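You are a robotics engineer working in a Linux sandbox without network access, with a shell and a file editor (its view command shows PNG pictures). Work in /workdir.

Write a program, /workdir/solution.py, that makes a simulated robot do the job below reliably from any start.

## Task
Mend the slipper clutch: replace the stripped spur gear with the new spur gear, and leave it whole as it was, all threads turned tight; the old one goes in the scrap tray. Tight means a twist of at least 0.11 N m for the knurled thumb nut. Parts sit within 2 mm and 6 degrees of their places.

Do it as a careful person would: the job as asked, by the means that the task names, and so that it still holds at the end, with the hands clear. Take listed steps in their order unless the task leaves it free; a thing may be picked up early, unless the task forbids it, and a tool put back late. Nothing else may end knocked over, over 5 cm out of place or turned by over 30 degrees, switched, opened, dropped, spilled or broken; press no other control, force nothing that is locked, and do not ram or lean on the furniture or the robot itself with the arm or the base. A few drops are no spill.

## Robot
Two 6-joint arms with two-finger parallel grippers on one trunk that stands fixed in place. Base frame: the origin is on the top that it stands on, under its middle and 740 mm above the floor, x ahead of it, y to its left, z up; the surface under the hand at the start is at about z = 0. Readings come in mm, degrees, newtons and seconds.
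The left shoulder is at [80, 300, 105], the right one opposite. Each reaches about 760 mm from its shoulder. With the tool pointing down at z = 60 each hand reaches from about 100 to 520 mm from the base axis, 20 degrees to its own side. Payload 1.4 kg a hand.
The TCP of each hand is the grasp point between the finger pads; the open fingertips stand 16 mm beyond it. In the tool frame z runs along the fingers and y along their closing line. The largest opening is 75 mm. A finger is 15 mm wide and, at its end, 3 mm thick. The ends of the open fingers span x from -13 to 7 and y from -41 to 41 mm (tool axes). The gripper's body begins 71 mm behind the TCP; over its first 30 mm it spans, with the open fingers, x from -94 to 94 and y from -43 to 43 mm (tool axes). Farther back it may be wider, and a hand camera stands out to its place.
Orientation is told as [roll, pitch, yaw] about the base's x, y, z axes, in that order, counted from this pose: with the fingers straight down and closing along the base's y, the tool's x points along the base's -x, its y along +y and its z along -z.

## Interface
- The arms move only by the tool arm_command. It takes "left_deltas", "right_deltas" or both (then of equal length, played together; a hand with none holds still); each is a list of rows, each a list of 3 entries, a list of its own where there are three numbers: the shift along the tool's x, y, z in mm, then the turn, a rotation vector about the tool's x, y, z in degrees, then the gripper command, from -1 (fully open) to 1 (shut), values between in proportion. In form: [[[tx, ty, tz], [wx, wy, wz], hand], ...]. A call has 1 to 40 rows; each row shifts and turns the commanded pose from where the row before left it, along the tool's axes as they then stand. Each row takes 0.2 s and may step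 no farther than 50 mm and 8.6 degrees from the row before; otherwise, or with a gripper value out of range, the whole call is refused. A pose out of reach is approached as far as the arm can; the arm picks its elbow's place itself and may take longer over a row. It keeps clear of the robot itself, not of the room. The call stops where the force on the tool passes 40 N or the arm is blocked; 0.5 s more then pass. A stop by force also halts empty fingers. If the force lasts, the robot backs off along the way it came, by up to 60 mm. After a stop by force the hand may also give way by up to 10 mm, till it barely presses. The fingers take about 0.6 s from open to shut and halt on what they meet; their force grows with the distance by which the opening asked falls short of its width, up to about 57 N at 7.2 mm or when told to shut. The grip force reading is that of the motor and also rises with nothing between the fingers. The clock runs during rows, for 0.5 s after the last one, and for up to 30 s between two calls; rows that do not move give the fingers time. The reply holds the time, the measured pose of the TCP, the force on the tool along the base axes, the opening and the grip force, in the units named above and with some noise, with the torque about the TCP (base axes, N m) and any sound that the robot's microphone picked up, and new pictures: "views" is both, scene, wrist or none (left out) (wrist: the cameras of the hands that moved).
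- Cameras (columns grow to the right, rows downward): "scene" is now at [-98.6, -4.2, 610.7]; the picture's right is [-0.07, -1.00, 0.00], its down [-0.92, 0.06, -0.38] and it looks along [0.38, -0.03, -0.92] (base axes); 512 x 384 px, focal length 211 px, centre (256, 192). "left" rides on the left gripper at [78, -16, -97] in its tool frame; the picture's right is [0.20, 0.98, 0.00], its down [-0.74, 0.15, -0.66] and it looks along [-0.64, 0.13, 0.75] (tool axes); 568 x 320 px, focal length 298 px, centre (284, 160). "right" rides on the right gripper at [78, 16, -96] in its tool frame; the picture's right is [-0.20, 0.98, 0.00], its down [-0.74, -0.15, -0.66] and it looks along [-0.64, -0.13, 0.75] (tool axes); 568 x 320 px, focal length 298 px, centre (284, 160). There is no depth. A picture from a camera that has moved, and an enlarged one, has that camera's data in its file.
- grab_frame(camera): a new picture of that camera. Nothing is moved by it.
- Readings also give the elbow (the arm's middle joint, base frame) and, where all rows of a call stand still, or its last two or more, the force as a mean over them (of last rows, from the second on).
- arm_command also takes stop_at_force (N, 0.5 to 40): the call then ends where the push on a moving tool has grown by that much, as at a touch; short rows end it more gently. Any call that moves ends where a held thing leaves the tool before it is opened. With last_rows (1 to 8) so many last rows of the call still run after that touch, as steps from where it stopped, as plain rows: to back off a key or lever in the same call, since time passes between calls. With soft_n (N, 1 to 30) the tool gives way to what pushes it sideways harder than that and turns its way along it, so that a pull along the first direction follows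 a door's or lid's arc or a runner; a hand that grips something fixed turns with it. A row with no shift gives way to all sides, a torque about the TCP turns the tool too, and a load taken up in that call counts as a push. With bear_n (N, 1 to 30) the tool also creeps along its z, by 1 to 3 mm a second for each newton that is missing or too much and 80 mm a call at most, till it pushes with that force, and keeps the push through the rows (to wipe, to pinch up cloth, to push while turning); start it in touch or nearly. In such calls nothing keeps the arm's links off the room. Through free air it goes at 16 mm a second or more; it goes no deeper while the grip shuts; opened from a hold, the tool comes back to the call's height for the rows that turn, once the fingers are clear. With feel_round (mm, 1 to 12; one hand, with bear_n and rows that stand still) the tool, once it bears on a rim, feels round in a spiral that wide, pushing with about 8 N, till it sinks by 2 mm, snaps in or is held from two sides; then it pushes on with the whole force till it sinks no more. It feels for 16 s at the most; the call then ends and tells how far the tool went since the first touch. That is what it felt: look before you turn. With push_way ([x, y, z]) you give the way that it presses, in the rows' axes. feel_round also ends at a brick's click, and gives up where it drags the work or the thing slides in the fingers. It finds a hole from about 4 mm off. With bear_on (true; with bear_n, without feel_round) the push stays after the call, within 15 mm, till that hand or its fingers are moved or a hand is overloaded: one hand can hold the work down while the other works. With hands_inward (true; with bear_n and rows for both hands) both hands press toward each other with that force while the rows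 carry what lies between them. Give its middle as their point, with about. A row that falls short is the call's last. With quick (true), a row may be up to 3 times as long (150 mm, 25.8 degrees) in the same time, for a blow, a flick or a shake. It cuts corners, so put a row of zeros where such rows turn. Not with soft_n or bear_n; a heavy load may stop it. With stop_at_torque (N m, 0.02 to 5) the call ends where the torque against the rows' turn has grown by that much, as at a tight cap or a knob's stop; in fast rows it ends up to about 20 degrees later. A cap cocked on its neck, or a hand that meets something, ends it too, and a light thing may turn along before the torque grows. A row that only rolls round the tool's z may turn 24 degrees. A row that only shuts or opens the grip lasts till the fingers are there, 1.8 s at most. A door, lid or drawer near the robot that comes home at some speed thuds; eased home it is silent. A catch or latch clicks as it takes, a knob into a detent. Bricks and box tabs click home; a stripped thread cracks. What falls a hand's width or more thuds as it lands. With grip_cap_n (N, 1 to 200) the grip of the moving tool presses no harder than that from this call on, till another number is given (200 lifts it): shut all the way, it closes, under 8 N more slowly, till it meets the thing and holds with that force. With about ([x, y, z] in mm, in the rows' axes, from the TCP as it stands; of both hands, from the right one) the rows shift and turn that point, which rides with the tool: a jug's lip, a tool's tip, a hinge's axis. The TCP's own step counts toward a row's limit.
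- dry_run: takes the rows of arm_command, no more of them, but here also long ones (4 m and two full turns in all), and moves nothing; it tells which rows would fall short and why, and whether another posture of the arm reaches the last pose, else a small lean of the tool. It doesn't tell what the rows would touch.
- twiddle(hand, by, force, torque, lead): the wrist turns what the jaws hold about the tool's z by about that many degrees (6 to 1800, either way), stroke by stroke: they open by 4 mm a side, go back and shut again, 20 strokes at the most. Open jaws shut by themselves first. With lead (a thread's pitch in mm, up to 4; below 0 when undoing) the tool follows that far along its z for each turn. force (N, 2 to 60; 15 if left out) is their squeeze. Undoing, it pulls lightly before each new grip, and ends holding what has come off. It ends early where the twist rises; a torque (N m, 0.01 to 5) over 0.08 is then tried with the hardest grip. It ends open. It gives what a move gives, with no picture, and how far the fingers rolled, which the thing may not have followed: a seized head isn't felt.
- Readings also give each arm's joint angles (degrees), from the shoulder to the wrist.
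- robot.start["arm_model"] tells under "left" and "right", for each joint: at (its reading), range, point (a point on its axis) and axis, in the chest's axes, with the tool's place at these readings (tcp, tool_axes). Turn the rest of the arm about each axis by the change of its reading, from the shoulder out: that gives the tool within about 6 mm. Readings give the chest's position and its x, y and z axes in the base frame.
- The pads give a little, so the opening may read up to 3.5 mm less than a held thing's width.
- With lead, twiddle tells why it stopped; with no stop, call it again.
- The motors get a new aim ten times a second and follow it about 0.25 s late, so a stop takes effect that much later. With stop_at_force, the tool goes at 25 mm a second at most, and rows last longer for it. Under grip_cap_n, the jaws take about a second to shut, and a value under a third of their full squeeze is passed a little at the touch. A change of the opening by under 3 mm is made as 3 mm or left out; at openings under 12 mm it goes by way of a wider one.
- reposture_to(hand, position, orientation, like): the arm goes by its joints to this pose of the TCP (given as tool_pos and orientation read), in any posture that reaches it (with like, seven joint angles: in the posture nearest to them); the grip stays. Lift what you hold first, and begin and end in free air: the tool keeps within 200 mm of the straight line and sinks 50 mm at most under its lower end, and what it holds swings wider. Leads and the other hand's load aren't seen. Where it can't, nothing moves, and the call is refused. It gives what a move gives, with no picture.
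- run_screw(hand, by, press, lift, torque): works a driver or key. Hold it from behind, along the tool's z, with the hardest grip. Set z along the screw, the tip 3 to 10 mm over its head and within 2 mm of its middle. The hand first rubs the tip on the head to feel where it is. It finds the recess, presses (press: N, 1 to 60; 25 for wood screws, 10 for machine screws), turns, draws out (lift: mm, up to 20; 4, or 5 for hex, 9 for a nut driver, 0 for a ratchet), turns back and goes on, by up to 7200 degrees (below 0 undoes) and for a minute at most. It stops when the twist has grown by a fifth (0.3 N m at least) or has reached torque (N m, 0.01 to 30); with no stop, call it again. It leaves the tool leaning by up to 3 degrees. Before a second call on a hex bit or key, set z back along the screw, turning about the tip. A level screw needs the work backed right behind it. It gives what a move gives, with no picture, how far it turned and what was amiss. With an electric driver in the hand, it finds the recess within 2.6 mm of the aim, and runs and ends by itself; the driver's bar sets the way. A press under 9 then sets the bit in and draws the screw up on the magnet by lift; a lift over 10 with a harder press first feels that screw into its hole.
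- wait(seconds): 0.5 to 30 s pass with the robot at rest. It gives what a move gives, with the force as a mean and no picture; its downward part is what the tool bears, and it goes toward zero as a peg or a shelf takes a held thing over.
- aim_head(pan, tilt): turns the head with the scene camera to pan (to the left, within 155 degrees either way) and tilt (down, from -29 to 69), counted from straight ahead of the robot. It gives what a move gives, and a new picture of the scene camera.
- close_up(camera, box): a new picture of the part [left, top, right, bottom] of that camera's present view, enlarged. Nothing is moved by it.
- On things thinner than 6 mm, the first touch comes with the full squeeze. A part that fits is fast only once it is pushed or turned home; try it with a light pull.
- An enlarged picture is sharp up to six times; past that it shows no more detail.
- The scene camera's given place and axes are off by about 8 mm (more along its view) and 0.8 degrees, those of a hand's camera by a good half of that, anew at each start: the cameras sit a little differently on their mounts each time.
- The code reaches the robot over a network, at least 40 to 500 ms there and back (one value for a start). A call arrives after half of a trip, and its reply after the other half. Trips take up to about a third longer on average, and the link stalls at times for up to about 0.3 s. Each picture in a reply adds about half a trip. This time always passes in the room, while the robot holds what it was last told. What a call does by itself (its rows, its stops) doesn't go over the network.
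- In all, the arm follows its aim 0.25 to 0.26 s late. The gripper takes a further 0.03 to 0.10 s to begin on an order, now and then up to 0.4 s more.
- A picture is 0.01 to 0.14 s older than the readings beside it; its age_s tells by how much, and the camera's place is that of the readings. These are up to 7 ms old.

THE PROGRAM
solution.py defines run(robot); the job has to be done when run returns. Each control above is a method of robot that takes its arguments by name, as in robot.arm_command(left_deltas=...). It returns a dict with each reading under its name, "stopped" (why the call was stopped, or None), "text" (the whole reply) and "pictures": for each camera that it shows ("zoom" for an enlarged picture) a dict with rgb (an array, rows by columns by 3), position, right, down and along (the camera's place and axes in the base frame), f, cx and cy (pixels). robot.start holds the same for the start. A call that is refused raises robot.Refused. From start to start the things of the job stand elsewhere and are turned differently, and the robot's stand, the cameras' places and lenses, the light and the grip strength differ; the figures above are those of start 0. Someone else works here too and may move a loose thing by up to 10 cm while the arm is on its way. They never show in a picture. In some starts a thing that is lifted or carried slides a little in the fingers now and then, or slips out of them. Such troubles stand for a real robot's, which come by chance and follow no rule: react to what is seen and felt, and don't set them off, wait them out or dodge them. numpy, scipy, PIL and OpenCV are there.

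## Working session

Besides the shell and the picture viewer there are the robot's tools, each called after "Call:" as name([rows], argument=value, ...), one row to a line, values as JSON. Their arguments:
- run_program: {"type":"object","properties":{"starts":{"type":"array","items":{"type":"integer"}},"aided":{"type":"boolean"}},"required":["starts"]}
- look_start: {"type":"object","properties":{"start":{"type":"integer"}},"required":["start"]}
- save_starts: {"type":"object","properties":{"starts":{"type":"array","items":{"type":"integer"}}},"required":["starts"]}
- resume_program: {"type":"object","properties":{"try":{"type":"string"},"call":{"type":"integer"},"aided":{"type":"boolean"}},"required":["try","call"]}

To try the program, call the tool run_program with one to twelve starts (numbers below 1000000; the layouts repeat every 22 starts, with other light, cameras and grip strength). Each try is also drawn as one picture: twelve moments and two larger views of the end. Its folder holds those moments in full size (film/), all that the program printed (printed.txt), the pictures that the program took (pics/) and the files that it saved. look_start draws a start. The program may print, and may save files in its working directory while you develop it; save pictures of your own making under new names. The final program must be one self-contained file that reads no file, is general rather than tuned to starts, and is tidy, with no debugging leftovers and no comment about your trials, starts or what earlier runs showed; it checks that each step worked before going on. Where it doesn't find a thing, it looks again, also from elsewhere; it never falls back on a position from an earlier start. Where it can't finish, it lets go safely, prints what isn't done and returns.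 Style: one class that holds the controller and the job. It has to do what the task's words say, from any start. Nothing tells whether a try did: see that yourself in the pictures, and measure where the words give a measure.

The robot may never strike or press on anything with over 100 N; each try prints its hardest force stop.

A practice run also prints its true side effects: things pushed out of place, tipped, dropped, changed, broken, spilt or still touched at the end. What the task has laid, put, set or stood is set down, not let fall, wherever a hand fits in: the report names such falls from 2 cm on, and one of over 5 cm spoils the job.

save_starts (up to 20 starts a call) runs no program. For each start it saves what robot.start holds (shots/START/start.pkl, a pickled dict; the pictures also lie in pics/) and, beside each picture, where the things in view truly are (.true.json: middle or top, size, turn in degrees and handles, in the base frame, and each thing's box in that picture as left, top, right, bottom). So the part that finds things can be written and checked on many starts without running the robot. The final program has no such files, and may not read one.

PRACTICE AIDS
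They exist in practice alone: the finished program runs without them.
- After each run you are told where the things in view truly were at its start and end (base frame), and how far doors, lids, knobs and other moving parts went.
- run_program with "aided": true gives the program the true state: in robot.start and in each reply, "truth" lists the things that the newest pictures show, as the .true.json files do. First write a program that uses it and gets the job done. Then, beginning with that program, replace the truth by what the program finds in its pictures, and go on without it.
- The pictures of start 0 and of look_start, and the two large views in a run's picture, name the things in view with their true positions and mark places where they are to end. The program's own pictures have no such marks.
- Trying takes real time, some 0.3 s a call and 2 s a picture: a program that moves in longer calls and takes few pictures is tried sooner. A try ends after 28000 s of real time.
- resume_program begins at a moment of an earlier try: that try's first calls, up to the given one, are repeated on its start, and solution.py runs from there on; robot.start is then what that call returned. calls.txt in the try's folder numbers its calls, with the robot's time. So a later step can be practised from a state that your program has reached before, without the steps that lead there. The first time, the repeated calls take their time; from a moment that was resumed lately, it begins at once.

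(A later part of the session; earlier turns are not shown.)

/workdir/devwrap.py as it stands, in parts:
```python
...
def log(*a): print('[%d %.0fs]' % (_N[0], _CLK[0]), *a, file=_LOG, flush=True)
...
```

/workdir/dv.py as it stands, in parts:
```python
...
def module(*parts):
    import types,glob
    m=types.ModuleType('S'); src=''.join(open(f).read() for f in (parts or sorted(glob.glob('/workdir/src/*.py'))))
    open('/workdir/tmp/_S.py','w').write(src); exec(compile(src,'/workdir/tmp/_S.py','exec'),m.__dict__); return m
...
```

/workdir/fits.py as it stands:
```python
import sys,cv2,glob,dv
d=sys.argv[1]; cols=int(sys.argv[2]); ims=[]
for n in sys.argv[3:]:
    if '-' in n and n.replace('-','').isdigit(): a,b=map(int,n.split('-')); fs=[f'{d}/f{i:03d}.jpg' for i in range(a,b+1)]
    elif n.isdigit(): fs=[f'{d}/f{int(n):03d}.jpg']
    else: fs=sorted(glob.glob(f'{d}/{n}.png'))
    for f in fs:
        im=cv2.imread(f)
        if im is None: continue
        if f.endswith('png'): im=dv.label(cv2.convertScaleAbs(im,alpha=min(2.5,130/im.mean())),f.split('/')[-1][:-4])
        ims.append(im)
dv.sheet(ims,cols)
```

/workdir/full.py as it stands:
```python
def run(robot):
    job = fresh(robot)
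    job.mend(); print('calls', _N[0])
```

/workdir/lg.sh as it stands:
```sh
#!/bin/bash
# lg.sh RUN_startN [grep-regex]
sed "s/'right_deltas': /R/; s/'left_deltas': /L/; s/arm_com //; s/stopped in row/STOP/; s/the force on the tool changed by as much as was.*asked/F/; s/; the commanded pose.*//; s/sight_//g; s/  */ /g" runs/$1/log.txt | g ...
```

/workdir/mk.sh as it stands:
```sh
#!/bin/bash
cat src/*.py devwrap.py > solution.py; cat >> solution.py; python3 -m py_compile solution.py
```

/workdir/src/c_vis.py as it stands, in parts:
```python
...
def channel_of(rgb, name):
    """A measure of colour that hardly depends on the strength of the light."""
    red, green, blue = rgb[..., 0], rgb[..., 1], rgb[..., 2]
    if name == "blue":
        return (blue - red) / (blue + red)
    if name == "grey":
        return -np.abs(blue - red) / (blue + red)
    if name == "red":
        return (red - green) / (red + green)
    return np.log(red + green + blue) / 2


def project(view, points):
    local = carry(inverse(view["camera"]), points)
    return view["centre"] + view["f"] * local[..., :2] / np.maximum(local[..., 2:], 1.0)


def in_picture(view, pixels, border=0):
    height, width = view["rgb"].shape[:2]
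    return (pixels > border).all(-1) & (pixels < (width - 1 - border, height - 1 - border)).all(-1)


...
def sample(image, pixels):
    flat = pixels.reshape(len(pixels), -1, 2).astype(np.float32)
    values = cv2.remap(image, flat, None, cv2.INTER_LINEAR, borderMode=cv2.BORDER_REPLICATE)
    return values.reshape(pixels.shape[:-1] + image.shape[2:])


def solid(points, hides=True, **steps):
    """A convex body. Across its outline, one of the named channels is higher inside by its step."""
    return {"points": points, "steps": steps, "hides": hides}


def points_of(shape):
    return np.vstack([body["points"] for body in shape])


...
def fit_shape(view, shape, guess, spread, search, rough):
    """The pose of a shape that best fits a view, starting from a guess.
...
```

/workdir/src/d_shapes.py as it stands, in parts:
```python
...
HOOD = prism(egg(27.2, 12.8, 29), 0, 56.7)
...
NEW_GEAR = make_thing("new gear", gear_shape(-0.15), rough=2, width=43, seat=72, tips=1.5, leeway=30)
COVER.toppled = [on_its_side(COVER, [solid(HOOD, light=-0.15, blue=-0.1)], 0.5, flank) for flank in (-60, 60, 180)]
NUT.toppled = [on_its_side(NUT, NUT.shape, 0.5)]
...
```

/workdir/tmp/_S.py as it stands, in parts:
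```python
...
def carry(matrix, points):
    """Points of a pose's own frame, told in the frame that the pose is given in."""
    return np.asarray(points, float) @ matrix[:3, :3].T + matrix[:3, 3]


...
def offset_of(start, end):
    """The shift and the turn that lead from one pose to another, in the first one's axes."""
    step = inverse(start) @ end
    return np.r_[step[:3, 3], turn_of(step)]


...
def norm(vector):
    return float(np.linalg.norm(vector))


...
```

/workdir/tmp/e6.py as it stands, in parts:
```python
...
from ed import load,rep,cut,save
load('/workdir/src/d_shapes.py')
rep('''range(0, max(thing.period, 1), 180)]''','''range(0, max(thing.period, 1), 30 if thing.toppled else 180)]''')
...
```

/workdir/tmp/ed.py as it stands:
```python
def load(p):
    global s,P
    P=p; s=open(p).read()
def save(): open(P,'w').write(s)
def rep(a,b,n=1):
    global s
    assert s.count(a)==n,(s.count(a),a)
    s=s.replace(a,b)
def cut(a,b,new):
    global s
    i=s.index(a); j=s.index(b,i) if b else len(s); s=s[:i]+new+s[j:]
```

```bash
cd /workdir && cat > tmp/e.py <<'E'
import ed
ed.load('/workdir/src/c_vis.py')
ed.rep('''    if name == "red":
''','''    if name == "black":
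        return -channel_of(rgb, "light") - 3 * np.maximum(channel_of(rgb, "blue") - 0.08, 0)
    if name == "red":
''')
ed.rep('''"""A measure of colour that hardly depends on the strength of the light."""''','''"""A measure of colour whose steps hardly depend on the strength of the light."""''')
ed.save()
ed.load('/workdir/src/d_shapes.py')
ed.rep("solid(HOOD, light=-0.15, blue=-0.1)","solid(HOOD, black=0.15)")
ed.save()
E
(cd tmp && python3 e.py); cat > tmp/t.py <<'E'
import sys,glob,re; sys.path.insert(0,'/workdir')
import dv,numpy as np
np.set_printoptions(precision=2,suppress=True,linewidth=200)
S=dv.module()
for d in ['045_start66','047_start62','049_start77','050_start77']:
    best={}
    for l in open('/workdir/runs/'+d+'/log.txt'):
        m=re.match(r'\[(\d+) .*\] (f\d+) (seek\S*|home_in) share (\S+)',l)
        if not m or float(m.group(4))<0.55: continue
        D,v=dv.load(S,'/workdir/runs/'+d+'/'+m.group(2)+'.pkl')
        if len(D['shape'])>1 or abs(np.ptp(S.points_of(D['shape'])[:,2])-56.7)<0.1: continue
        k=v['n']
        if k not in best or D['share']>best[k][0]['share']: best[k]=(D,v,m.group(2),m.group(3))
    for k,(D,v,f,who) in list(best.items())[:22]:
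        out=[]
        for st in (dict(light=-0.15),dict(black=0.15),dict(black=0.2)):
            out.append(S.fit_shape(v,[dict(D['shape'][0],steps=st)],D['guess'],D['spread'],D['search'],D['rough'])[1])
        px=S.project(v,S.carry(D['place'],S.points_of(D['shape']))); inner=(px+px.mean(0))/2; inner=inner[S.in_picture(v,inner)]
        c=np.median(S.sample(v['rgb'],inner),0) if len(inner) else np.zeros(3)
        print(d[:3],f,who[:7],D['place'][:3,3].round(0),np.array(out),c.round(0))
E
python3 tmp/t.py
```

```text
045 f252 seek<se [ -9. -38.  -8.] [0.67 0.57 0.52] [46. 48. 47.]
045 f297 seek<se [-30. 196.   2.] [0.73 0.73 0.63] [47. 51. 53.]
045 f345 seek<se [-31. 193.   0.] [0.7 0.7 0.7] [51. 56. 58.]
045 f428 home_in [-32. 194.  -1.] [0.75 0.75 0.75] [46. 51. 53.]
045 f506 home_in [ 52. 118.  -4.] [0.93 0.93 0.9 ] [51. 56. 57.]
047 f032 seek<se [344. 178.   3.] [0.5 0.5 0.5] [65. 64. 60.]
047 f086 seek<se [198.  58.   6.] [0.66 0.   0.02] [55. 72. 86.]
047 f326 seek<se [218. 187.   9.] [0.25 0.25 0.26] [147. 146. 138.]
047 f430 seek<se [351. 155.   4.] [0.74 0.74 0.74] [60. 60. 57.]
047 f432 seek<se [210. 196.   4.] [0.33 0.33 0.2 ] [135. 134. 125.]
047 f434 seek<se [210. 196.   4.] [0.41 0.41 0.28] [146. 143. 135.]
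047 f436 home_in [357. 154.   1.] [0.78 0.78 0.6 ] [62. 62. 59.]
049 f340 seek<se [271. 214.  -5.] [0.57 0.57 0.08] [190. 185. 173.]
049 f563 seek<se [315.  96.   8.] [0.73 0.73 0.73] [51. 51. 51.]
049 f716 seek<se [326. 119.  10.] [0.72 0.72 0.71] [54. 54. 55.]
049 f761 seek<se [216.  33.   9.] [0.86 0.   0.  ] [0. 0. 0.]
049 f1040 seek<se [208.  67.  17.] [0.67 0.33 0.33] [50. 64. 79.]
049 f1059 seek<se [316. 123.  13.] [0.75 0.75 0.75] [48. 48. 49.]
049 f1163 seek<se [232. 110.  -2.] [0.66 0.98 0.98] [66. 68. 69.]
049 f1165 home_in [233. 109.   1.] [0.7  0.7  0.68] [61. 62. 63.]
050 f357 home_in [316. 106.  13.] [0.57 0.57 0.57] [56. 56. 56.]
050 f380 seek<se [330. 115.   6.] [0.5  0.5  0.47] [59. 59. 58.]
050 f478 seek<se [221.  48.  19.] [0.61 0.07 0.13] [42. 50. 63.]
050 f501 seek<se [335. 112.   1.] [0.72 0.72 0.62] [59. 59. 60.]
050 f524 seek<se [335. 111.   0.] [0.68 0.68 0.68] [52. 52. 53.]
050 f602 seek<se [214.  48.   1.] [0.57 0.57 0.08] [41. 52. 63.]
050 f620 seek<se [334. 112.   3.] [0.73 0.73 0.72] [60. 60. 61.]
050 f697 seek<se [224.  40.   7.] [0.64 0.04 0.04] [45. 51. 56.]
050 f775 home_in [333. 112.  -2.] [0.76 0.76 0.74] [44. 44. 44.]
050 f943 home_in [290. 116.  14.] [0.65 0.65 0.65] [55. 55. 56.]
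050 f1102 seek<se [305. 127.  -7.] [0.57 0.57 0.57] [59. 58. 59.]
050 f1152 seek<se [208.  38.  10.] [0.67 0.01 0.03] [40. 41. 41.]
```

```bash
cd /workdir && sed -i 's/solid(HOOD, black=0.15)/solid(HOOD, black=0.2)/' src/d_shapes.py && ./mk.sh < full.py && mkdir -p old/src_052 && cp src/*.py old/src_052/
awk 'length>120' src/*.py
```

```text
(no output)
```

Call:
run_program(starts=[2200,2201,2202,2203,2204,2205,2206,2207,2208,2209,2210,2211], aided=true)

```text
start 2200: the program ran to its end; ended at 861 s after 490 calls; force stops 0; side effects: none; picture: runs/052_start2200/film.png
truly, at the start (base frame, mm): new spur gear middle [407.0, 239.0, 24.0], turned -129.0 degrees; gear cover middle [182.0, -2.0, 92.0], turned -135.0 degrees; scrap tray top [7.0, -148.0, 4.0], turned -135.0 degrees; peg block middle [374.0, 199.0, 13.0], turned -129.0 degrees; leaflet middle [465.0, -81.0, 133.0], turned -146.0 degrees; scrap tray middle [7.0, -148.0, 13.0], turned -135.0 degrees; duct tape middle [99.0, -587.0, 24.0], turned -135.0 degrees
truly, at the end (base frame, mm): new spur gear middle [188.0, 4.0, 76.0], turned 137.0 degrees; gear cover middle [182.0, -2.0, 92.0], turned -135.0 degrees; stripped spur gear middle [12.0, -149.0, 8.0], turned -43.0 degrees; scrap tray top [7.0, -148.0, 4.0], turned -135.0 degrees; peg block middle [374.0, 199.0, 13.0], turned -129.0 degrees; scrap tray middle [7.0, -148.0, 13.0], turned -135.0 degrees; leaflet middle [465.0, -81.0, 133.0], turned -146.0 degrees; duct tape middle [99.0, -587.0, 24.0], turned -135.0 degrees
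The clutch is mended.
calls 490

start 2201: the program ran to its end; ended at 856 s after 489 calls; force stops 0; side effects: none; picture: runs/052_start2201/film.png
truly, at the start (base frame, mm): new spur gear middle [60.0, -106.0, 24.0], turned -39.0 degrees; gear cover middle [320.0, -136.0, 92.0], turned -45.0 degrees; scrap tray top [467.0, -311.0, 4.0], turned -45.0 degrees; scrap tray middle [467.0, -311.0, 13.0], turned -45.0 degrees; leaflet middle [509.0, 35.0, 133.0], turned -48.0 degrees; peg block middle [101.0, -139.0, 13.0], turned -39.0 degrees
truly, at the end (base frame, mm): gear cover middle [320.0, -136.0, 92.0], turned -44.0 degrees; stripped spur gear middle [463.0, -310.0, 8.0], turned -32.0 degrees; scrap tray top [467.0, -311.0, 4.0], turned -45.0 degrees; peg block middle [101.0, -139.0, 13.0], turned -39.0 degrees; scrap tray middle [467.0, -311.0, 13.0], turned -45.0 degrees; leaflet middle [509.0, 35.0, 133.0], turned -48.0 degrees
The clutch is mended.
calls 489

start 2202: the program ran to its end; ended at 874 s after 512 calls; force stops 0; side effects: none; picture: runs/052_start2202/film.png
truly, at the start (base frame, mm): new spur gear middle [182.0, 7.0, 24.0], turned -82.0 degrees; gear cover middle [320.0, -207.0, 92.0], turned -45.0 degrees; scrap tray top [467.0, -382.0, 4.0], turned -45.0 degrees; scrap tray middle [467.0, -382.0, 13.0], turned -45.0 degrees; leaflet middle [534.0, -76.0, 133.0], turned -37.0 degrees; peg block middle [189.0, -45.0, 13.0], turned -82.0 degrees
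truly, at the end (base frame, mm): gear cover middle [320.0, -207.0, 92.0], turned -44.0 degrees; stripped spur gear middle [457.0, -386.0, 8.0], turned 9.0 degrees; scrap tray top [467.0, -382.0, 4.0], turned -45.0 degrees; peg block middle [189.0, -45.0, 13.0], turned -82.0 degrees; leaflet middle [534.0, -76.0, 133.0], turned -37.0 degrees; scrap tray middle [467.0, -382.0, 13.0], turned -45.0 degrees
Trying again: the thumb nut slipped out of the fingers
The clutch is mended.
calls 512

start 2203: the program ran to its end; ended at 889 s after 439 calls; force stops 0; side effects: none; picture: runs/052_start2203/film.png
truly, at the start (base frame, mm): new spur gear middle [107.0, 29.0, 24.0], turned -35.0 degrees; gear cover middle [355.0, -171.0, 92.0], turned -45.0 degrees; scrap tray top [502.0, -346.0, 4.0], turned -45.0 degrees; scrap tray middle [502.0, -346.0, 13.0], turned -45.0 degrees; leaflet middle [505.0, -9.0, 133.0], turned -54.0 degrees; peg block middle [149.0, -1.0, 13.0], turned -35.0 degrees
truly, at the end (base frame, mm): gear cover middle [355.0, -171.0, 92.0], turned -45.0 degrees; stripped spur gear middle [501.0, -340.0, 8.0], turned -111.0 degrees; scrap tray top [502.0, -346.0, 4.0], turned -45.0 degrees; scrap tray middle [502.0, -346.0, 13.0], turned -45.0 degrees; peg block middle [149.0, -1.0, 13.0], turned -35.0 degrees; leaflet middle [505.0, -9.0, 133.0], turned -54.0 degrees; notebook middle [14.0, 615.0, 7.0], turned -53.0 degrees
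The clutch is mended.
calls 439

start 2204: the program ran to its end; ended at 1096 s after 551 calls; force stops 0; side effects: none; picture: runs/052_start2204/film.png
truly, at the start (base frame, mm): new spur gear middle [143.0, 166.0, 24.0], turned -83.0 degrees; gear cover middle [284.0, -101.0, 92.0], turned -45.0 degrees; scrap tray top [431.0, -276.0, 4.0], turned -45.0 degrees; scrap tray middle [431.0, -276.0, 13.0], turned -45.0 degrees; leaflet middle [551.0, -6.0, 133.0], turned -38.0 degrees; peg block middle [150.0, 114.0, 13.0], turned -83.0 degrees
truly, at the end (base frame, mm): gear cover middle [285.0, -101.0, 92.0], turned -44.0 degrees; stripped spur gear middle [424.0, -277.0, 8.0], turned -25.0 degrees; scrap tray top [431.0, -276.0, 4.0], turned -45.0 degrees; peg block middle [150.0, 114.0, 13.0], turned -83.0 degrees; scrap tray middle [431.0, -276.0, 13.0], turned -45.0 degrees
The clutch is mended.
calls 551

start 2205: the program ran to its end; ended at 885 s after 476 calls; force stops 0; side effects: none; picture: runs/052_start2205/film.png
truly, at the start (base frame, mm): new spur gear middle [165.0, 243.0, 24.0], turned -127.0 degrees; gear cover middle [182.0, -2.0, 92.0], turned -135.0 degrees; scrap tray top [7.0, -148.0, 4.0], turned -135.0 degrees; leaflet middle [423.0, -40.0, 133.0], turned -137.0 degrees; peg block middle [134.0, 201.0, 13.0], turned -127.0 degrees; scrap tray middle [7.0, -148.0, 13.0], turned -135.0 degrees; duct tape middle [99.0, -587.0, 24.0], turned -135.0 degrees
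truly, at the end (base frame, mm): gear cover middle [182.0, -2.0, 92.0], turned -134.0 degrees; stripped spur gear middle [15.0, -150.0, 8.0], turned -41.0 degrees; scrap tray top [7.0, -148.0, 4.0], turned -135.0 degrees; peg block middle [134.0, 201.0, 13.0], turned -127.0 degrees; scrap tray middle [7.0, -148.0, 13.0], turned -135.0 degrees; leaflet middle [423.0, -40.0, 133.0], turned -137.0 degrees; duct tape middle [99.0, -587.0, 24.0], turned -135.0 degrees
The clutch is mended.
calls 476

start 2206: the program ran to its end; ended at 799 s after 454 calls; force stops 0; side effects: none; picture: runs/052_start2206/film.png
truly, at the start (base frame, mm): new spur gear middle [123.0, 60.0, 24.0], turned -38.0 degrees; gear cover middle [284.0, -171.0, 92.0], turned -45.0 degrees; scrap tray top [431.0, -346.0, 4.0], turned -45.0 degrees; scrap tray middle [431.0, -346.0, 13.0], turned -45.0 degrees; leaflet middle [472.0, 39.0, 133.0], turned -29.0 degrees; peg block middle [164.0, 28.0, 13.0], turned -38.0 degrees
truly, at the end (base frame, mm): gear cover middle [285.0, -171.0, 92.0], turned -45.0 degrees; stripped spur gear middle [427.0, -345.0, 8.0], turned -37.0 degrees; scrap tray top [431.0, -346.0, 4.0], turned -45.0 degrees; leaflet middle [472.0, 39.0, 133.0], turned -29.0 degrees; scrap tray middle [431.0, -346.0, 13.0], turned -45.0 degrees; peg block middle [164.0, 28.0, 13.0], turned -38.0 degrees
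The clutch is mended.
calls 454

start 2207: the program ran to its end; ended at 898 s after 433 calls; force stops 0; side effects: none; picture: runs/052_start2207/film.png
truly, at the start (base frame, mm): new spur gear middle [173.0, 27.0, 24.0], turned -73.0 degrees; gear cover middle [355.0, -171.0, 92.0], turned -45.0 degrees; scrap tray top [502.0, -346.0, 4.0], turned -45.0 degrees; scrap tray middle [502.0, -346.0, 13.0], turned -45.0 degrees; leaflet middle [507.0, -7.0, 133.0], turned -40.0 degrees; peg block middle [188.0, -23.0, 13.0], turned -73.0 degrees
truly, at the end (base frame, mm): gear cover middle [355.0, -171.0, 92.0], turned -45.0 degrees; stripped spur gear middle [504.0, -337.0, 8.0], turned -111.0 degrees; scrap tray top [502.0, -346.0, 4.0], turned -45.0 degrees; leaflet middle [507.0, -7.0, 133.0], turned -40.0 degrees; peg block middle [188.0, -23.0, 13.0], turned -73.0 degrees; scrap tray middle [502.0, -346.0, 13.0], turned -45.0 degrees
The clutch is mended.
calls 433

start 2208: the program ran to its end; ended at 797 s after 452 calls; force stops 0; side effects: none; picture: runs/052_start2208/film.png
truly, at the start (base frame, mm): new spur gear middle [84.0, -123.0, 24.0], turned -57.0 degrees; gear cover middle [355.0, -171.0, 92.0], turned -45.0 degrees; scrap tray top [502.0, -346.0, 4.0], turned -45.0 degrees; scrap tray middle [502.0, -346.0, 13.0], turned -45.0 degrees; leaflet middle [490.0, -3.0, 133.0], turned -48.0 degrees; peg block middle [112.0, -166.0, 13.0], turned -57.0 degrees
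truly, at the end (base frame, mm): gear cover middle [355.0, -171.0, 92.0], turned -45.0 degrees; stripped spur gear middle [503.0, -340.0, 8.0], turned -112.0 degrees; scrap tray top [502.0, -346.0, 4.0], turned -45.0 degrees; leaflet middle [490.0, -3.0, 133.0], turned -48.0 degrees; peg block middle [112.0, -166.0, 13.0], turned -57.0 degrees; scrap tray middle [502.0, -346.0, 13.0], turned -45.0 degrees
The clutch is mended.
calls 452

start 2209: the program ran to its end; ended at 907 s after 472 calls; force stops 0; side effects: none; picture: runs/052_start2209/film.png
truly, at the start (base frame, mm): new spur gear middle [127.0, -76.0, 24.0], turned -79.0 degrees; gear cover middle [355.0, -171.0, 92.0], turned -45.0 degrees; scrap tray top [502.0, -346.0, 4.0], turned -45.0 degrees; scrap tray middle [502.0, -346.0, 13.0], turned -45.0 degrees; peg block middle [138.0, -127.0, 13.0], turned -79.0 degrees; leaflet middle [561.0, 26.0, 133.0], turned -53.0 degrees
truly, at the end (base frame, mm): gear cover middle [355.0, -171.0, 92.0], turned -45.0 degrees; stripped spur gear middle [505.0, -338.0, 8.0], turned -130.0 degrees; scrap tray top [502.0, -346.0, 4.0], turned -45.0 degrees; peg block middle [138.0, -127.0, 13.0], turned -79.0 degrees; scrap tray middle [502.0, -346.0, 13.0], turned -45.0 degrees; leaflet middle [561.0, 26.0, 133.0], turned -53.0 degrees; notebook middle [14.0, 615.0, 7.0], turned -53.0 degrees
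Trying again: the thumb nut slipped out of the fingers
The clutch is mended.
calls 472

start 2210: the program ran to its end; ended at 2674 s after 2929 calls; force stops 0; side effects: none; picture: runs/052_start2210/film.png
truly, at the start (base frame, mm): new spur gear middle [145.0, -181.0, 24.0], turned -63.0 degrees; gear cover middle [355.0, -171.0, 92.0], turned -45.0 degrees; scrap tray top [502.0, -346.0, 4.0], turned -45.0 degrees; scrap tray middle [502.0, -346.0, 13.0], turned -45.0 degrees; peg block middle [168.0, -227.0, 13.0], turned -63.0 degrees; leaflet middle [497.0, -14.0, 133.0], turned -63.0 degrees
truly, at the end (base frame, mm): new spur gear middle [145.0, -181.0, 24.0], turned -63.0 degrees; slipper plate middle [350.0, -166.0, 86.0], turned -45.0 degrees; gear cover middle [321.0, -327.0, 29.0], turned -6.0 degrees; stripped spur gear middle [350.0, -166.0, 76.0], turned -45.0 degrees; scrap tray top [502.0, -346.0, 4.0], turned -45.0 degrees; peg block middle [168.0, -227.0, 13.0], turned -63.0 degrees; scrap tray middle [502.0, -346.0, 13.0], turned -45.0 degrees; leaflet middle [497.0, -14.0, 133.0], turned -63.0 degrees; notebook middle [14.0, 615.0, 7.0], turned -53.0 degrees
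Trying again: the spring slipped out of the fingers
Trying again: the spring is not where it seemed to be
Trying again: the spring is not where it seemed to be
Trying again: the spring is not where it seemed to be
Giving up: the spring is not where it seemed to be
Not done: the spring is not taken off.
Not done: the slipper plate is not taken off.
Not done: the stripped gear is not put in the scrap tray.
Not done: the new gear is not put on.
Not done: the slipper plate is not put on.
Not done: the spring is not put on.
Not done: the thumb nut is not screwed on tight.
Not done: the gear cover is not snapped on.
calls 2929

start 2211: the program ran to its end; ended at 986 s after 486 calls; force stops 0; side effects: none; picture: runs/052_start2211/film.png
truly, at the start (base frame, mm): new spur gear middle [298.0, 213.0, 24.0], turned -172.0 degrees; gear cover middle [182.0, -2.0, 92.0], turned -135.0 degrees; scrap tray top [7.0, -148.0, 4.0], turned -135.0 degrees; peg block middle [246.0, 206.0, 13.0], turned -172.0 degrees; leaflet middle [424.0, -103.0, 133.0], turned -116.0 degrees; scrap tray middle [7.0, -148.0, 13.0], turned -135.0 degrees; duct tape middle [99.0, -587.0, 24.0], turned -135.0 degrees
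truly, at the end (base frame, mm): gear cover middle [182.0, -2.0, 92.0], turned -135.0 degrees; stripped spur gear middle [2.0, -153.0, 8.0], turned -171.0 degrees; scrap tray top [7.0, -148.0, 4.0], turned -135.0 degrees; peg block middle [246.0, 206.0, 13.0], turned -172.0 degrees; scrap tray middle [7.0, -148.0, 13.0], turned -135.0 degrees; leaflet middle [424.0, -103.0, 133.0], turned -116.0 degrees; duct tape middle [99.0, -587.0, 24.0], turned -135.0 degrees
The clutch is mended.
calls 486
```

```bash
cd /workdir; W=190 ./lg.sh 052_start2210 '>>> (tip|snap|pick|recover|handle|seek_again|form|take|lay)|!!!|<<< form|<<< seek|TRUTH|heard' | sed -n '1,90p'
```

```text
[3 2s] <<< seek [ 354.31 -166.7 0. 0. 0. -45.44]
[8 21s] <<< seek [ 507.7 -348.84 -0.01 0. 0. 134.67]
[14 27s] <<< seek [ 146.82 -179.51 20.18 0. 0. -0. ]
[14 27s] >>> handle right gear cover
[32 57s] >>> take_off gear cover
[43 75s] {R15} [348.7, -158.9, 146.4] [1.8, -2.6, -40.3] F [-0.1, -0.2, -1.7] T [0.01, -0.02, 0.02] w 52.7 36.1 ['heard: pop']
[44 75s] >>> lay_aside gear cover
[53 91s] TRUTH gear cover ([355.0, -171.0, 92.0], -45.0, 0) -> ([321.0, -327.0, 29.0], -6.0, 0)
[54 93s] >>> handle right thumb nut
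[54 93s] >>> take_off thumb nut
[95 190s] TRUTH knurled thumb nut ([350.0, -166.0, 111.0], -45.0, 0) -> ([350.0, -166.0, 113.0], 34.0, 0)
[135 296s] TRUTH knurled thumb nut ([350.0, -166.0, 113.0], 34.0, 0) -> ([350.0, -166.0, 115.0], -46.0, 0)
[149 335s] >>> lay_aside thumb nut
[158 352s] TRUTH knurled thumb nut ([350.0, -166.0, 115.0], -46.0, 0) -> ([232.0, -62.0, 5.0], -74.0, 0)
[159 353s] >>> handle right spring
[159 353s] >>> take_off spring
[171 371s] >>> lay_aside spring
[174 379s] !!! lay_aside the spring slipped out of the fingers
[175 381s] TRUTH slipper spring ([350.0, -166.0, 99.0], -45.0, 0) -> ([212.0, -62.0, 7.0], -113.0, 180)
[175 381s] >>> recover spring
[177 385s] >>> seek_again spring
[202 387s] <<< seek None
[225 403s] <<< seek None
[251 420s] <<< seek None
[276 437s] <<< seek None
[299 455s] <<< seek None
[322 472s] <<< seek None
[345 490s] <<< seek None
[363 511s] <<< seek [215.45 -60.4 0.81 0. 0. 0. ]
[364 528s] >>> form_of spring
[374 542s] <<< form_of (0, 13)
[374 542s] >>> pick_up spring
[378 551s] >>> seek_again spring
[398 555s] <<< seek None
[421 569s] <<< seek None
[446 586s] <<< seek None
[468 604s] <<< seek None
[483 620s] <<< seek None
[506 634s] <<< seek None
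[525 654s] <<< seek None
[531 673s] <<< seek [214.75 -60.13 2.12 0. 0. 0. ]
[535 684s] >>> seek_again spring
[556 688s] <<< seek None
[578 703s] <<< seek None
[601 720s] <<< seek None
[621 736s] <<< seek None
[641 751s] <<< seek None
[664 768s] <<< seek None
[686 788s] <<< seek None
[704 808s] <<< seek [214.62 -60.12 2.35 0. 0. -0. ]
[708 832s] >>> seek_again spring
[728 835s] <<< seek None
[750 851s] <<< seek None
[773 868s] <<< seek None
[798 885s] <<< seek None
[816 902s] <<< seek None
[838 918s] <<< seek None
[860 936s] <<< seek None
[878 956s] <<< seek [214.69 -60.22 2.23 0. 0. 0. ]
[879 973s] !!! pick_up the spring is not where it seemed to be
[879 973s] >>> recover spring
[880 975s] >>> seek_again spring
[902 979s] <<< seek None
[924 994s] <<< seek None
[948 1010s] <<< seek None
[967 1027s] <<< seek None
[986 1042s] <<< seek None
[1009 1058s] <<< seek None
[1030 1078s] <<< seek None
[1036 1098s] <<< seek [214.7 -60.17 2.02 0. 0. -0. ]
[1037 1104s] >>> form_of spring
[1047 1117s] <<< form_of (0, 13)
[1047 1117s] >>> pick_up spring
[1051 1126s] >>> seek_again spring
[1066 1130s] <<< seek None
[1089 1142s] <<< seek None
[1112 1159s] <<< seek None
[1131 1176s] <<< seek None
[1147 1190s] <<< seek None
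[1173 1204s] <<< seek None
[1201 1225s] <<< seek None
[1217 1248s] <<< seek [214.17 -59.96 3.43 0. 0. -0. ]
[1221 1267s] >>> seek_again spring
[1240 1271s] <<< seek None
[1263 1285s] <<< seek None
[1285 1302s] <<< seek None
[1303 1318s] <<< seek None
[1318 1331s] <<< seek None
[1341 1344s] <<< seek None
[1365 1364s] <<< seek None
```

View /workdir/runs/052_start2210/film.png

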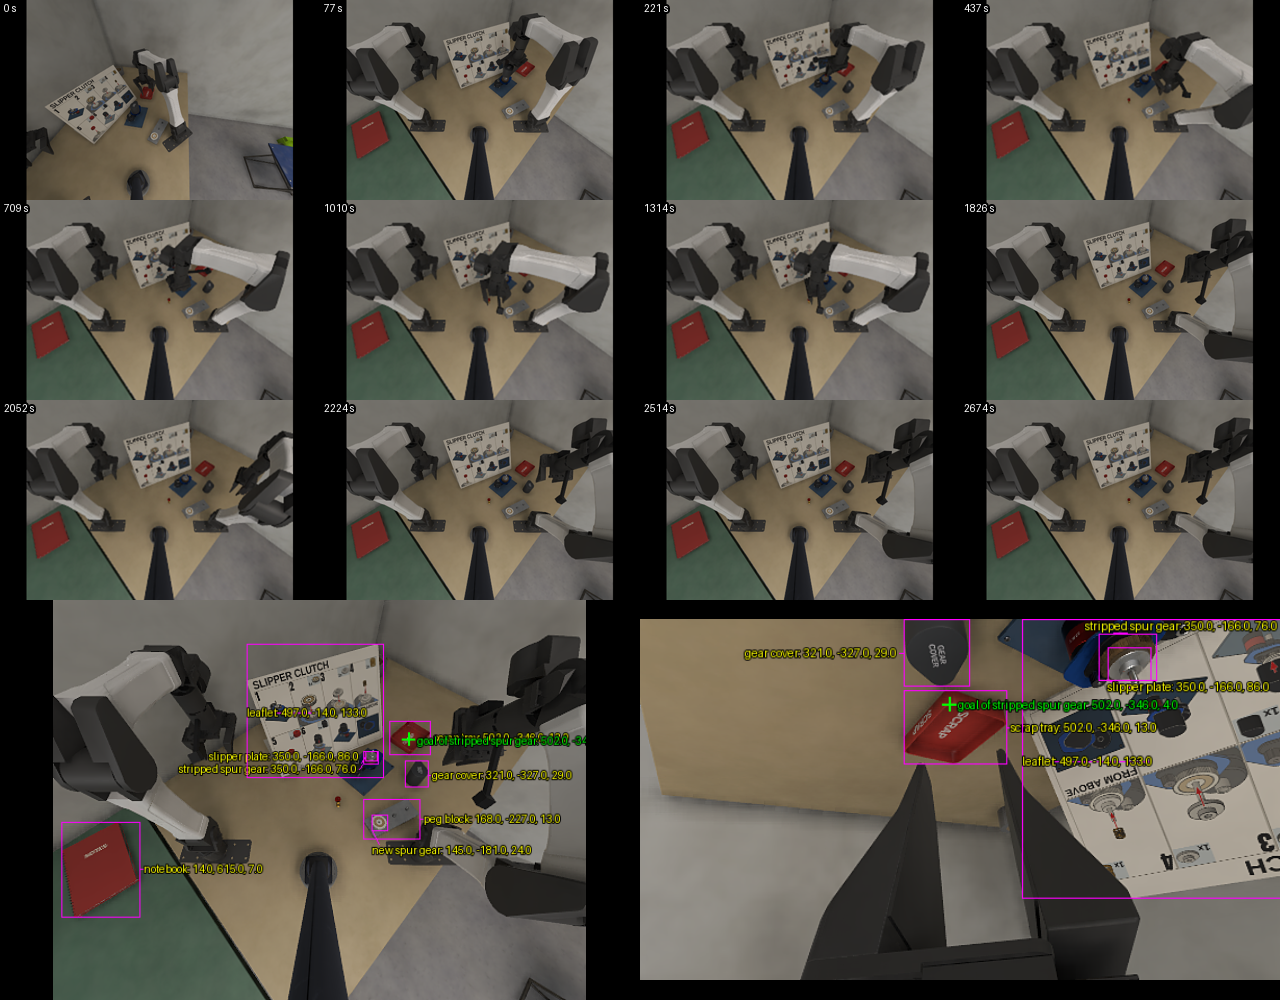

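```bash
cd /workdir && W=170 ./lg.sh 052_start2210 'home_in' | sed -n '1,12p'; W=170 ./lg.sh 052_start2210 '^\[(17[0-7]|37[4-8]) ' | grep -v form_of | head -30; N=$(./lg.sh 052_start2210 'home_in' | head -4 | sed 's/.*\] f\([0-9]*\) .*/\1/'); python3 fits.py runs/052_start2210 2 $N
```

```text
[378 551s] f072 home_in share 0.30 moved [19.22 -5.25 0.49 0.02 -0. -0.38] at [228.6 -63.3 3. -1.3]
[378 551s] f073 home_in share 0.33 moved [19.43 -5.19 0.42 0.01 -0. -0.2 ] at [228.8 -63.2 2.9 -1.1]
[535 684s] f081 home_in share 0.27 moved [23.35 -4.03 0.54 0.02 -0.01 -0.43] at [228.2 -63. 2.6 -1.4]
[535 684s] f082 home_in share 0.30 moved [23.63 -3.94 0.33 0.01 -0.01 -0.23] at [228.5 -62.9 2.4 -1.2]
[708 832s] f097 home_in share 0.37 moved [19.41 -2.36 0.3 0.01 -0.01 -0.36] at [224.2 -61.3 2.6 -1.3]
[708 832s] f098 home_in share 0.20 moved [19.87 -2.85 0.23 0. -0. -0.2 ] at [224.6 -61.8 2.5 -1.1]
[1051 1126s] f148 home_in share 0.33 moved [15.4 1.18 0.33 0.02 -0.01 -0.25] at [225.2 -57.1 2.7 -1.2]
[1051 1126s] f149 home_in share 0.33 moved [15.49 1.26 0.19 0.02 -0. -0.13] at [225.3 -57. 2.6 -1.1]
[1221 1267s] f164 home_in share 0.30 moved [20.86 -4.02 0.49 0.01 -0.01 -0.4 ] at [225.2 -62.8 3.9 -1.3]
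[1221 1267s] f165 home_in share 0.33 moved [21.13 -3.89 0.09 0. -0.01 -0.22] at [225.4 -62.7 3.4 -1.1]
[1387 1406s] f180 home_in share 0.17 moved [18.47 -0.8 0.3 0.01 -0.01 -0.32] at [223. -59.8 2.9 -1.3]
[1387 1406s] f181 home_in share 0.20 moved [18.53 -0.76 0.16 0.01 -0.01 -0.17] at [223.1 -59.8 2.7 -1.1]
[170 371s] {R7} [353.3, -159.6, 135.7] [-1.4, -3.0, 30.9] F [-0.4, -0.6, -0.8] T [0.02, -0.01, -0.01] w 11.2 34.5 
[171 371s] f028 held<take_off share 0.82 moved [-0.21 0.7 0.39 -0.28 0.04 0. ] at [-0.1 0.1 18.1 71.3]
[171 371s] f029 held<take_off share 0.82 moved [-0.27 0.58 0.58 -0.56 0.45 0. ] at [ 0.1 0.2 17.9 71.3]
[171 371s] >>> lay_aside spring
[171 371s] >>> map_table
[172 373s] aim_hea {'pan': 0, 'tilt': 62} [353.5, -159.6, 136.7] [-1.4, -3.1, 30.8] F [-0.8, -1.0, -1.0] T [-0.02, -0.01, 0.02] w 11.2 35.2 
[172 373s] <<< map_table True
[173 373s] dry_run {R23} ['every row is in reach']
[174 379s] {R18} [160.6, -74.6, 42.4] [-1.6, -3.6, 71.6] F [0.0, 0.2, 0.4] T [0.01, -0.01, 0.0] w 0.0 12.9 STOP 18 (right hand): the held thing left the tool
[174 379s] !!! lay_aside the spring slipped out of the fingers
[175 381s] TRUTH slipper spring ([350.0, -166.0, 99.0], -45.0, 0) -> ([212.0, -62.0, 7.0], -113.0, 180)
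[175 381s] {R4} [160.5, -74.5, 42.5] [-1.6, -3.6, 71.6] F [0.0, -0.1, 0.3] T [0.0, 0.0, 0.01] w 13.9 0.0 
[175 381s] CHECKPOINT recover
[175 381s] >>> recover spring
[176 383s] {R6} [159.2, -75.1, 149.0] [-1.5, -3.4, 71.7] F [0.2, -0.7, -1.4] T [0.05, 0.0, 0.01] w 13.9 0.0 
[177 385s] {R4} [159.7, -75.0, 149.5] [-1.5, -3.5, 71.7] F [-0.4, -0.7, -0.6] T [-0.01, 0.01, -0.01] w 75.0 0.1 
[177 385s] >>> seek_again spring
[374 542s] >>> pick_up spring
[375 546s] {R4} [228.5, -80.5, 155.3] [-3.2, -0.2, 119.9] F [1.1, 0.2, -0.9] T [0.0, 0.0, 0.02] w 30.1 0.1 
[376 546s] dry_run {R15} ['every row is in reach']
[377 551s] {R15} [216.2, -45.7, 69.3] [-1.7, -2.8, 64.2] F [-0.4, 0.0, 0.8] T [0.0, 0.03, 0.02] w 30.1 0.0 
[378 551s] f072 home_in share 0.30 moved [19.22 -5.25 0.49 0.02 -0. -0.38] at [228.6 -63.3 3. -1.3]
[378 551s] f073 home_in share 0.33 moved [19.43 -5.19 0.42 0.01 -0. -0.2 ] at [228.8 -63.2 2.9 -1.1]
[378 551s] >>> seek_again spring
```

View /workdir/tmp/a.png

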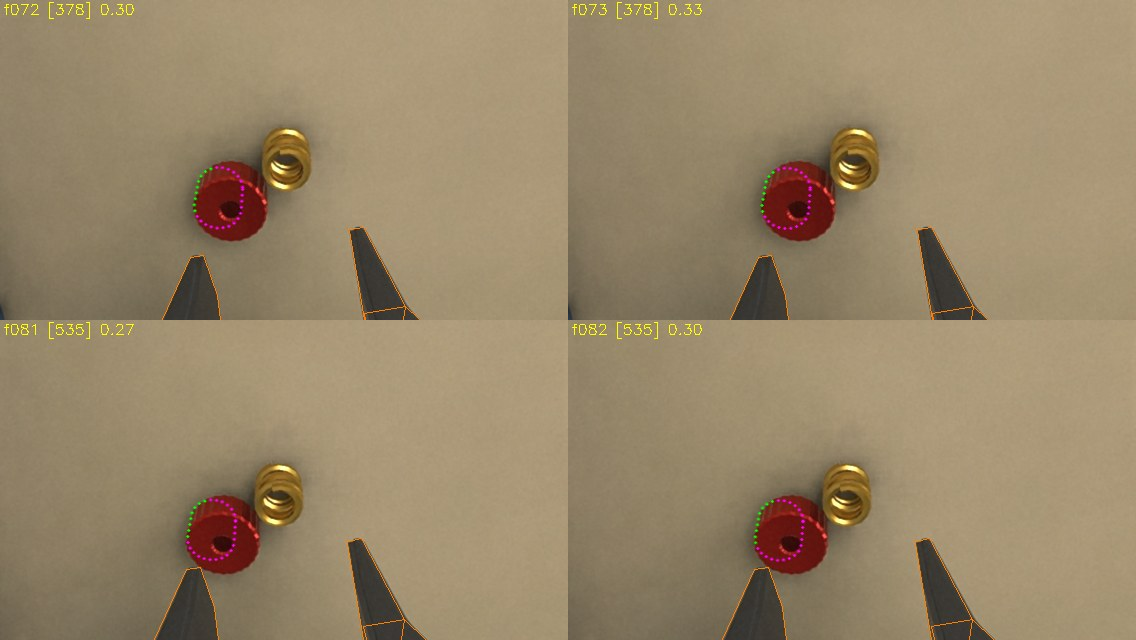

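```bash
cd /workdir && cat > tmp/e.py <<'E'
import ed
ed.load('/workdir/src/c_vis.py')
ed.rep('''    if name == "red":
''','''    if name == "gold":
        return (green - blue) / (green + blue)
    if name == "red":
''')
ed.save()
E
(cd tmp && python3 e.py); cat > tmp/t.py <<'E'
import sys,glob,re; sys.path.insert(0,'/workdir')
import dv,numpy as np
np.set_printoptions(precision=2,suppress=True,linewidth=200)
S=dv.module()
R={}
for d in sorted(glob.glob('/workdir/runs/052_*')+glob.glob('/workdir/runs/041_*')+glob.glob('/workdir/runs/03[0-5]_*')):
    for l in open(d+'/log.txt'):
        m=re.match(r'\[(\d+) .*\] (f\d+) (\S+) share',l)
        if not m or 'clutch' in m.group(3): continue
        try: D,v=dv.load(S,d+'/'+m.group(2)+'.pkl')
        except Exception: continue
        if D['shape'][0]['steps']!=dict(blue=-0.25) or 'rough' not in D: continue
        row=[D['share']]
        for g in (0.15,0.2,0.25):
            sh=[dict(b,steps=dict(gold=g)) if b['steps'] else b for b in D['shape']]
            p,s,_=S.fit_shape(v,sh,D['guess'],D['spread'],D['search'],D['rough']); o=S.offset_of(D['place'],p)
            row+=[s,S.norm(o[:3])]
        R.setdefault(m.group(3)+(' BAD' if '2210' in d else ''),[]).append(row)
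for k,r in R.items(): r=np.array(r); print('%-34s'%k,len(r),'mean',r.mean(0),'min',r.min(0)[[0,1,3,5]],'max shift',r.max(0)[[2,4,6]])
E
python3 tmp/t.py; cat drop.py
```

```text
sight_held<take_off                52 mean [0.8  0.81 0.19 0.81 0.13 0.8  0.19] min [0.59 0.57 0.61 0.65] max shift [2.84 1.08 2.72]
seek<seek_again                    9 mean [0.4  0.41 1.26 0.38 1.35 0.35 0.91] min [0.22 0.24 0.11 0.  ] max shift [4.88 4.69 4.22]
lies_toppled<recover               42 mean [0.5  0.51 0.34 0.51 0.22 0.49 0.21] min [0.18 0.26 0.25 0.21] max shift [2.5  1.3  1.32]
home_in                            30 mean [0.84 0.83 0.2  0.82 0.19 0.81 0.13] min [0.48 0.52 0.48 0.32] max shift [2.03 2.04 1.11]
grasp                              38 mean [0.76 0.75 0.03 0.75 0.05 0.75 0.04] min [0.07 0.07 0.15 0.1 ] max shift [0.17 0.94 0.84]
sight_held<grasp                   50 mean [0.9  0.9  0.04 0.89 0.1  0.9  0.1 ] min [0.67 0.61 0.37 0.59] max shift [0.49 3.48 3.34]
sight_held<lay_aside               46 mean [0.93 0.93 0.07 0.93 0.07 0.93 0.03] min [0.73 0.73 0.73 0.73] max shift [2.16 2.24 0.42]
sight_held<bring_over_shaft        46 mean [0.83 0.82 0.12 0.82 0.11 0.82 0.14] min [0.65 0.66 0.67 0.66] max shift [0.8  0.78 1.28]
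sight_on_shaft<let_go_on_shaft     23 mean [0.73 0.74 0.08 0.74 0.07 0.72 0.06] min [0.64 0.66 0.62 0.62] max shift [0.39 0.35 0.4 ]
sight_held<take_off BAD            2 mean [0.82 0.81 0.01 0.81 0.01 0.81 0.01] min [0.82 0.79 0.79 0.79] max shift [0.01 0.01 0.01]
seek<seek_again BAD                21 mean [0. 0. 0. 0. 0. 0. 0.] min [0. 0. 0. 0.] max shift [0. 0. 0.]
seek<seek_in_scene BAD             196 mean [0.39 0.43 0.82 0.44 0.93 0.43 0.96] min [0.06 0.06 0.06 0.06] max shift [3.55 3.48 4.93]
form_of<stand_up BAD               84 mean [0.43 0.44 1.32 0.43 1.38 0.42 1.34] min [0.14 0.21 0.19 0.16] max shift [20.78 20.87 20.76]
home_in BAD                        24 mean [ 0.29  0.8  19.22  0.8  19.22  0.8  19.25] min [0.17 0.73 0.73 0.71] max shift [21.42 21.42 21.46]
def run(robot):
    job = fresh(robot); job.retries = 20
    rng = np.random.default_rng(int(abs(robot.start['right_tool_pos'][0] * 10 + robot.start['left_tool_pos'][2] * 1000))); dropped = []
    def wrap_(name):
        f = getattr(ClutchMender, name)
        def g(self, part):
            if part.name not in dropped and not (part.toppled is None and part.period == 180):
                dropped.append(part.name)
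                shaft = self.on_shaft(0); d = self.outward(shaft) + 180 + rng.uniform(-100, 100); r = rng.uniform(35, 120) + (25 if part is COVER else 0)
                p = shaft[:2, 3] + r * heading(d)
                path = self.plan(self.holding_at((*p, 134), bearing(p - self.arm.base)))
                if path:
                    self.go(*path); log('DROP', part.name, 'r', round(r), 'clutch frame', P6(inverse(shaft) @ self.held_place())[:2])
                    self.note_place(part, upright((*self.held_place()[:2, 3], 0))); self.open_to(part.width + 20)
                    raise RuntimeError('dropped ' + part.name)
            return f(self, part)
        setattr(ClutchMender, name, g)
    for n in ('lay_aside', 'scrap', 'slide_on'): wrap_(n)
    job.mend(); print('calls', _N[0])
```

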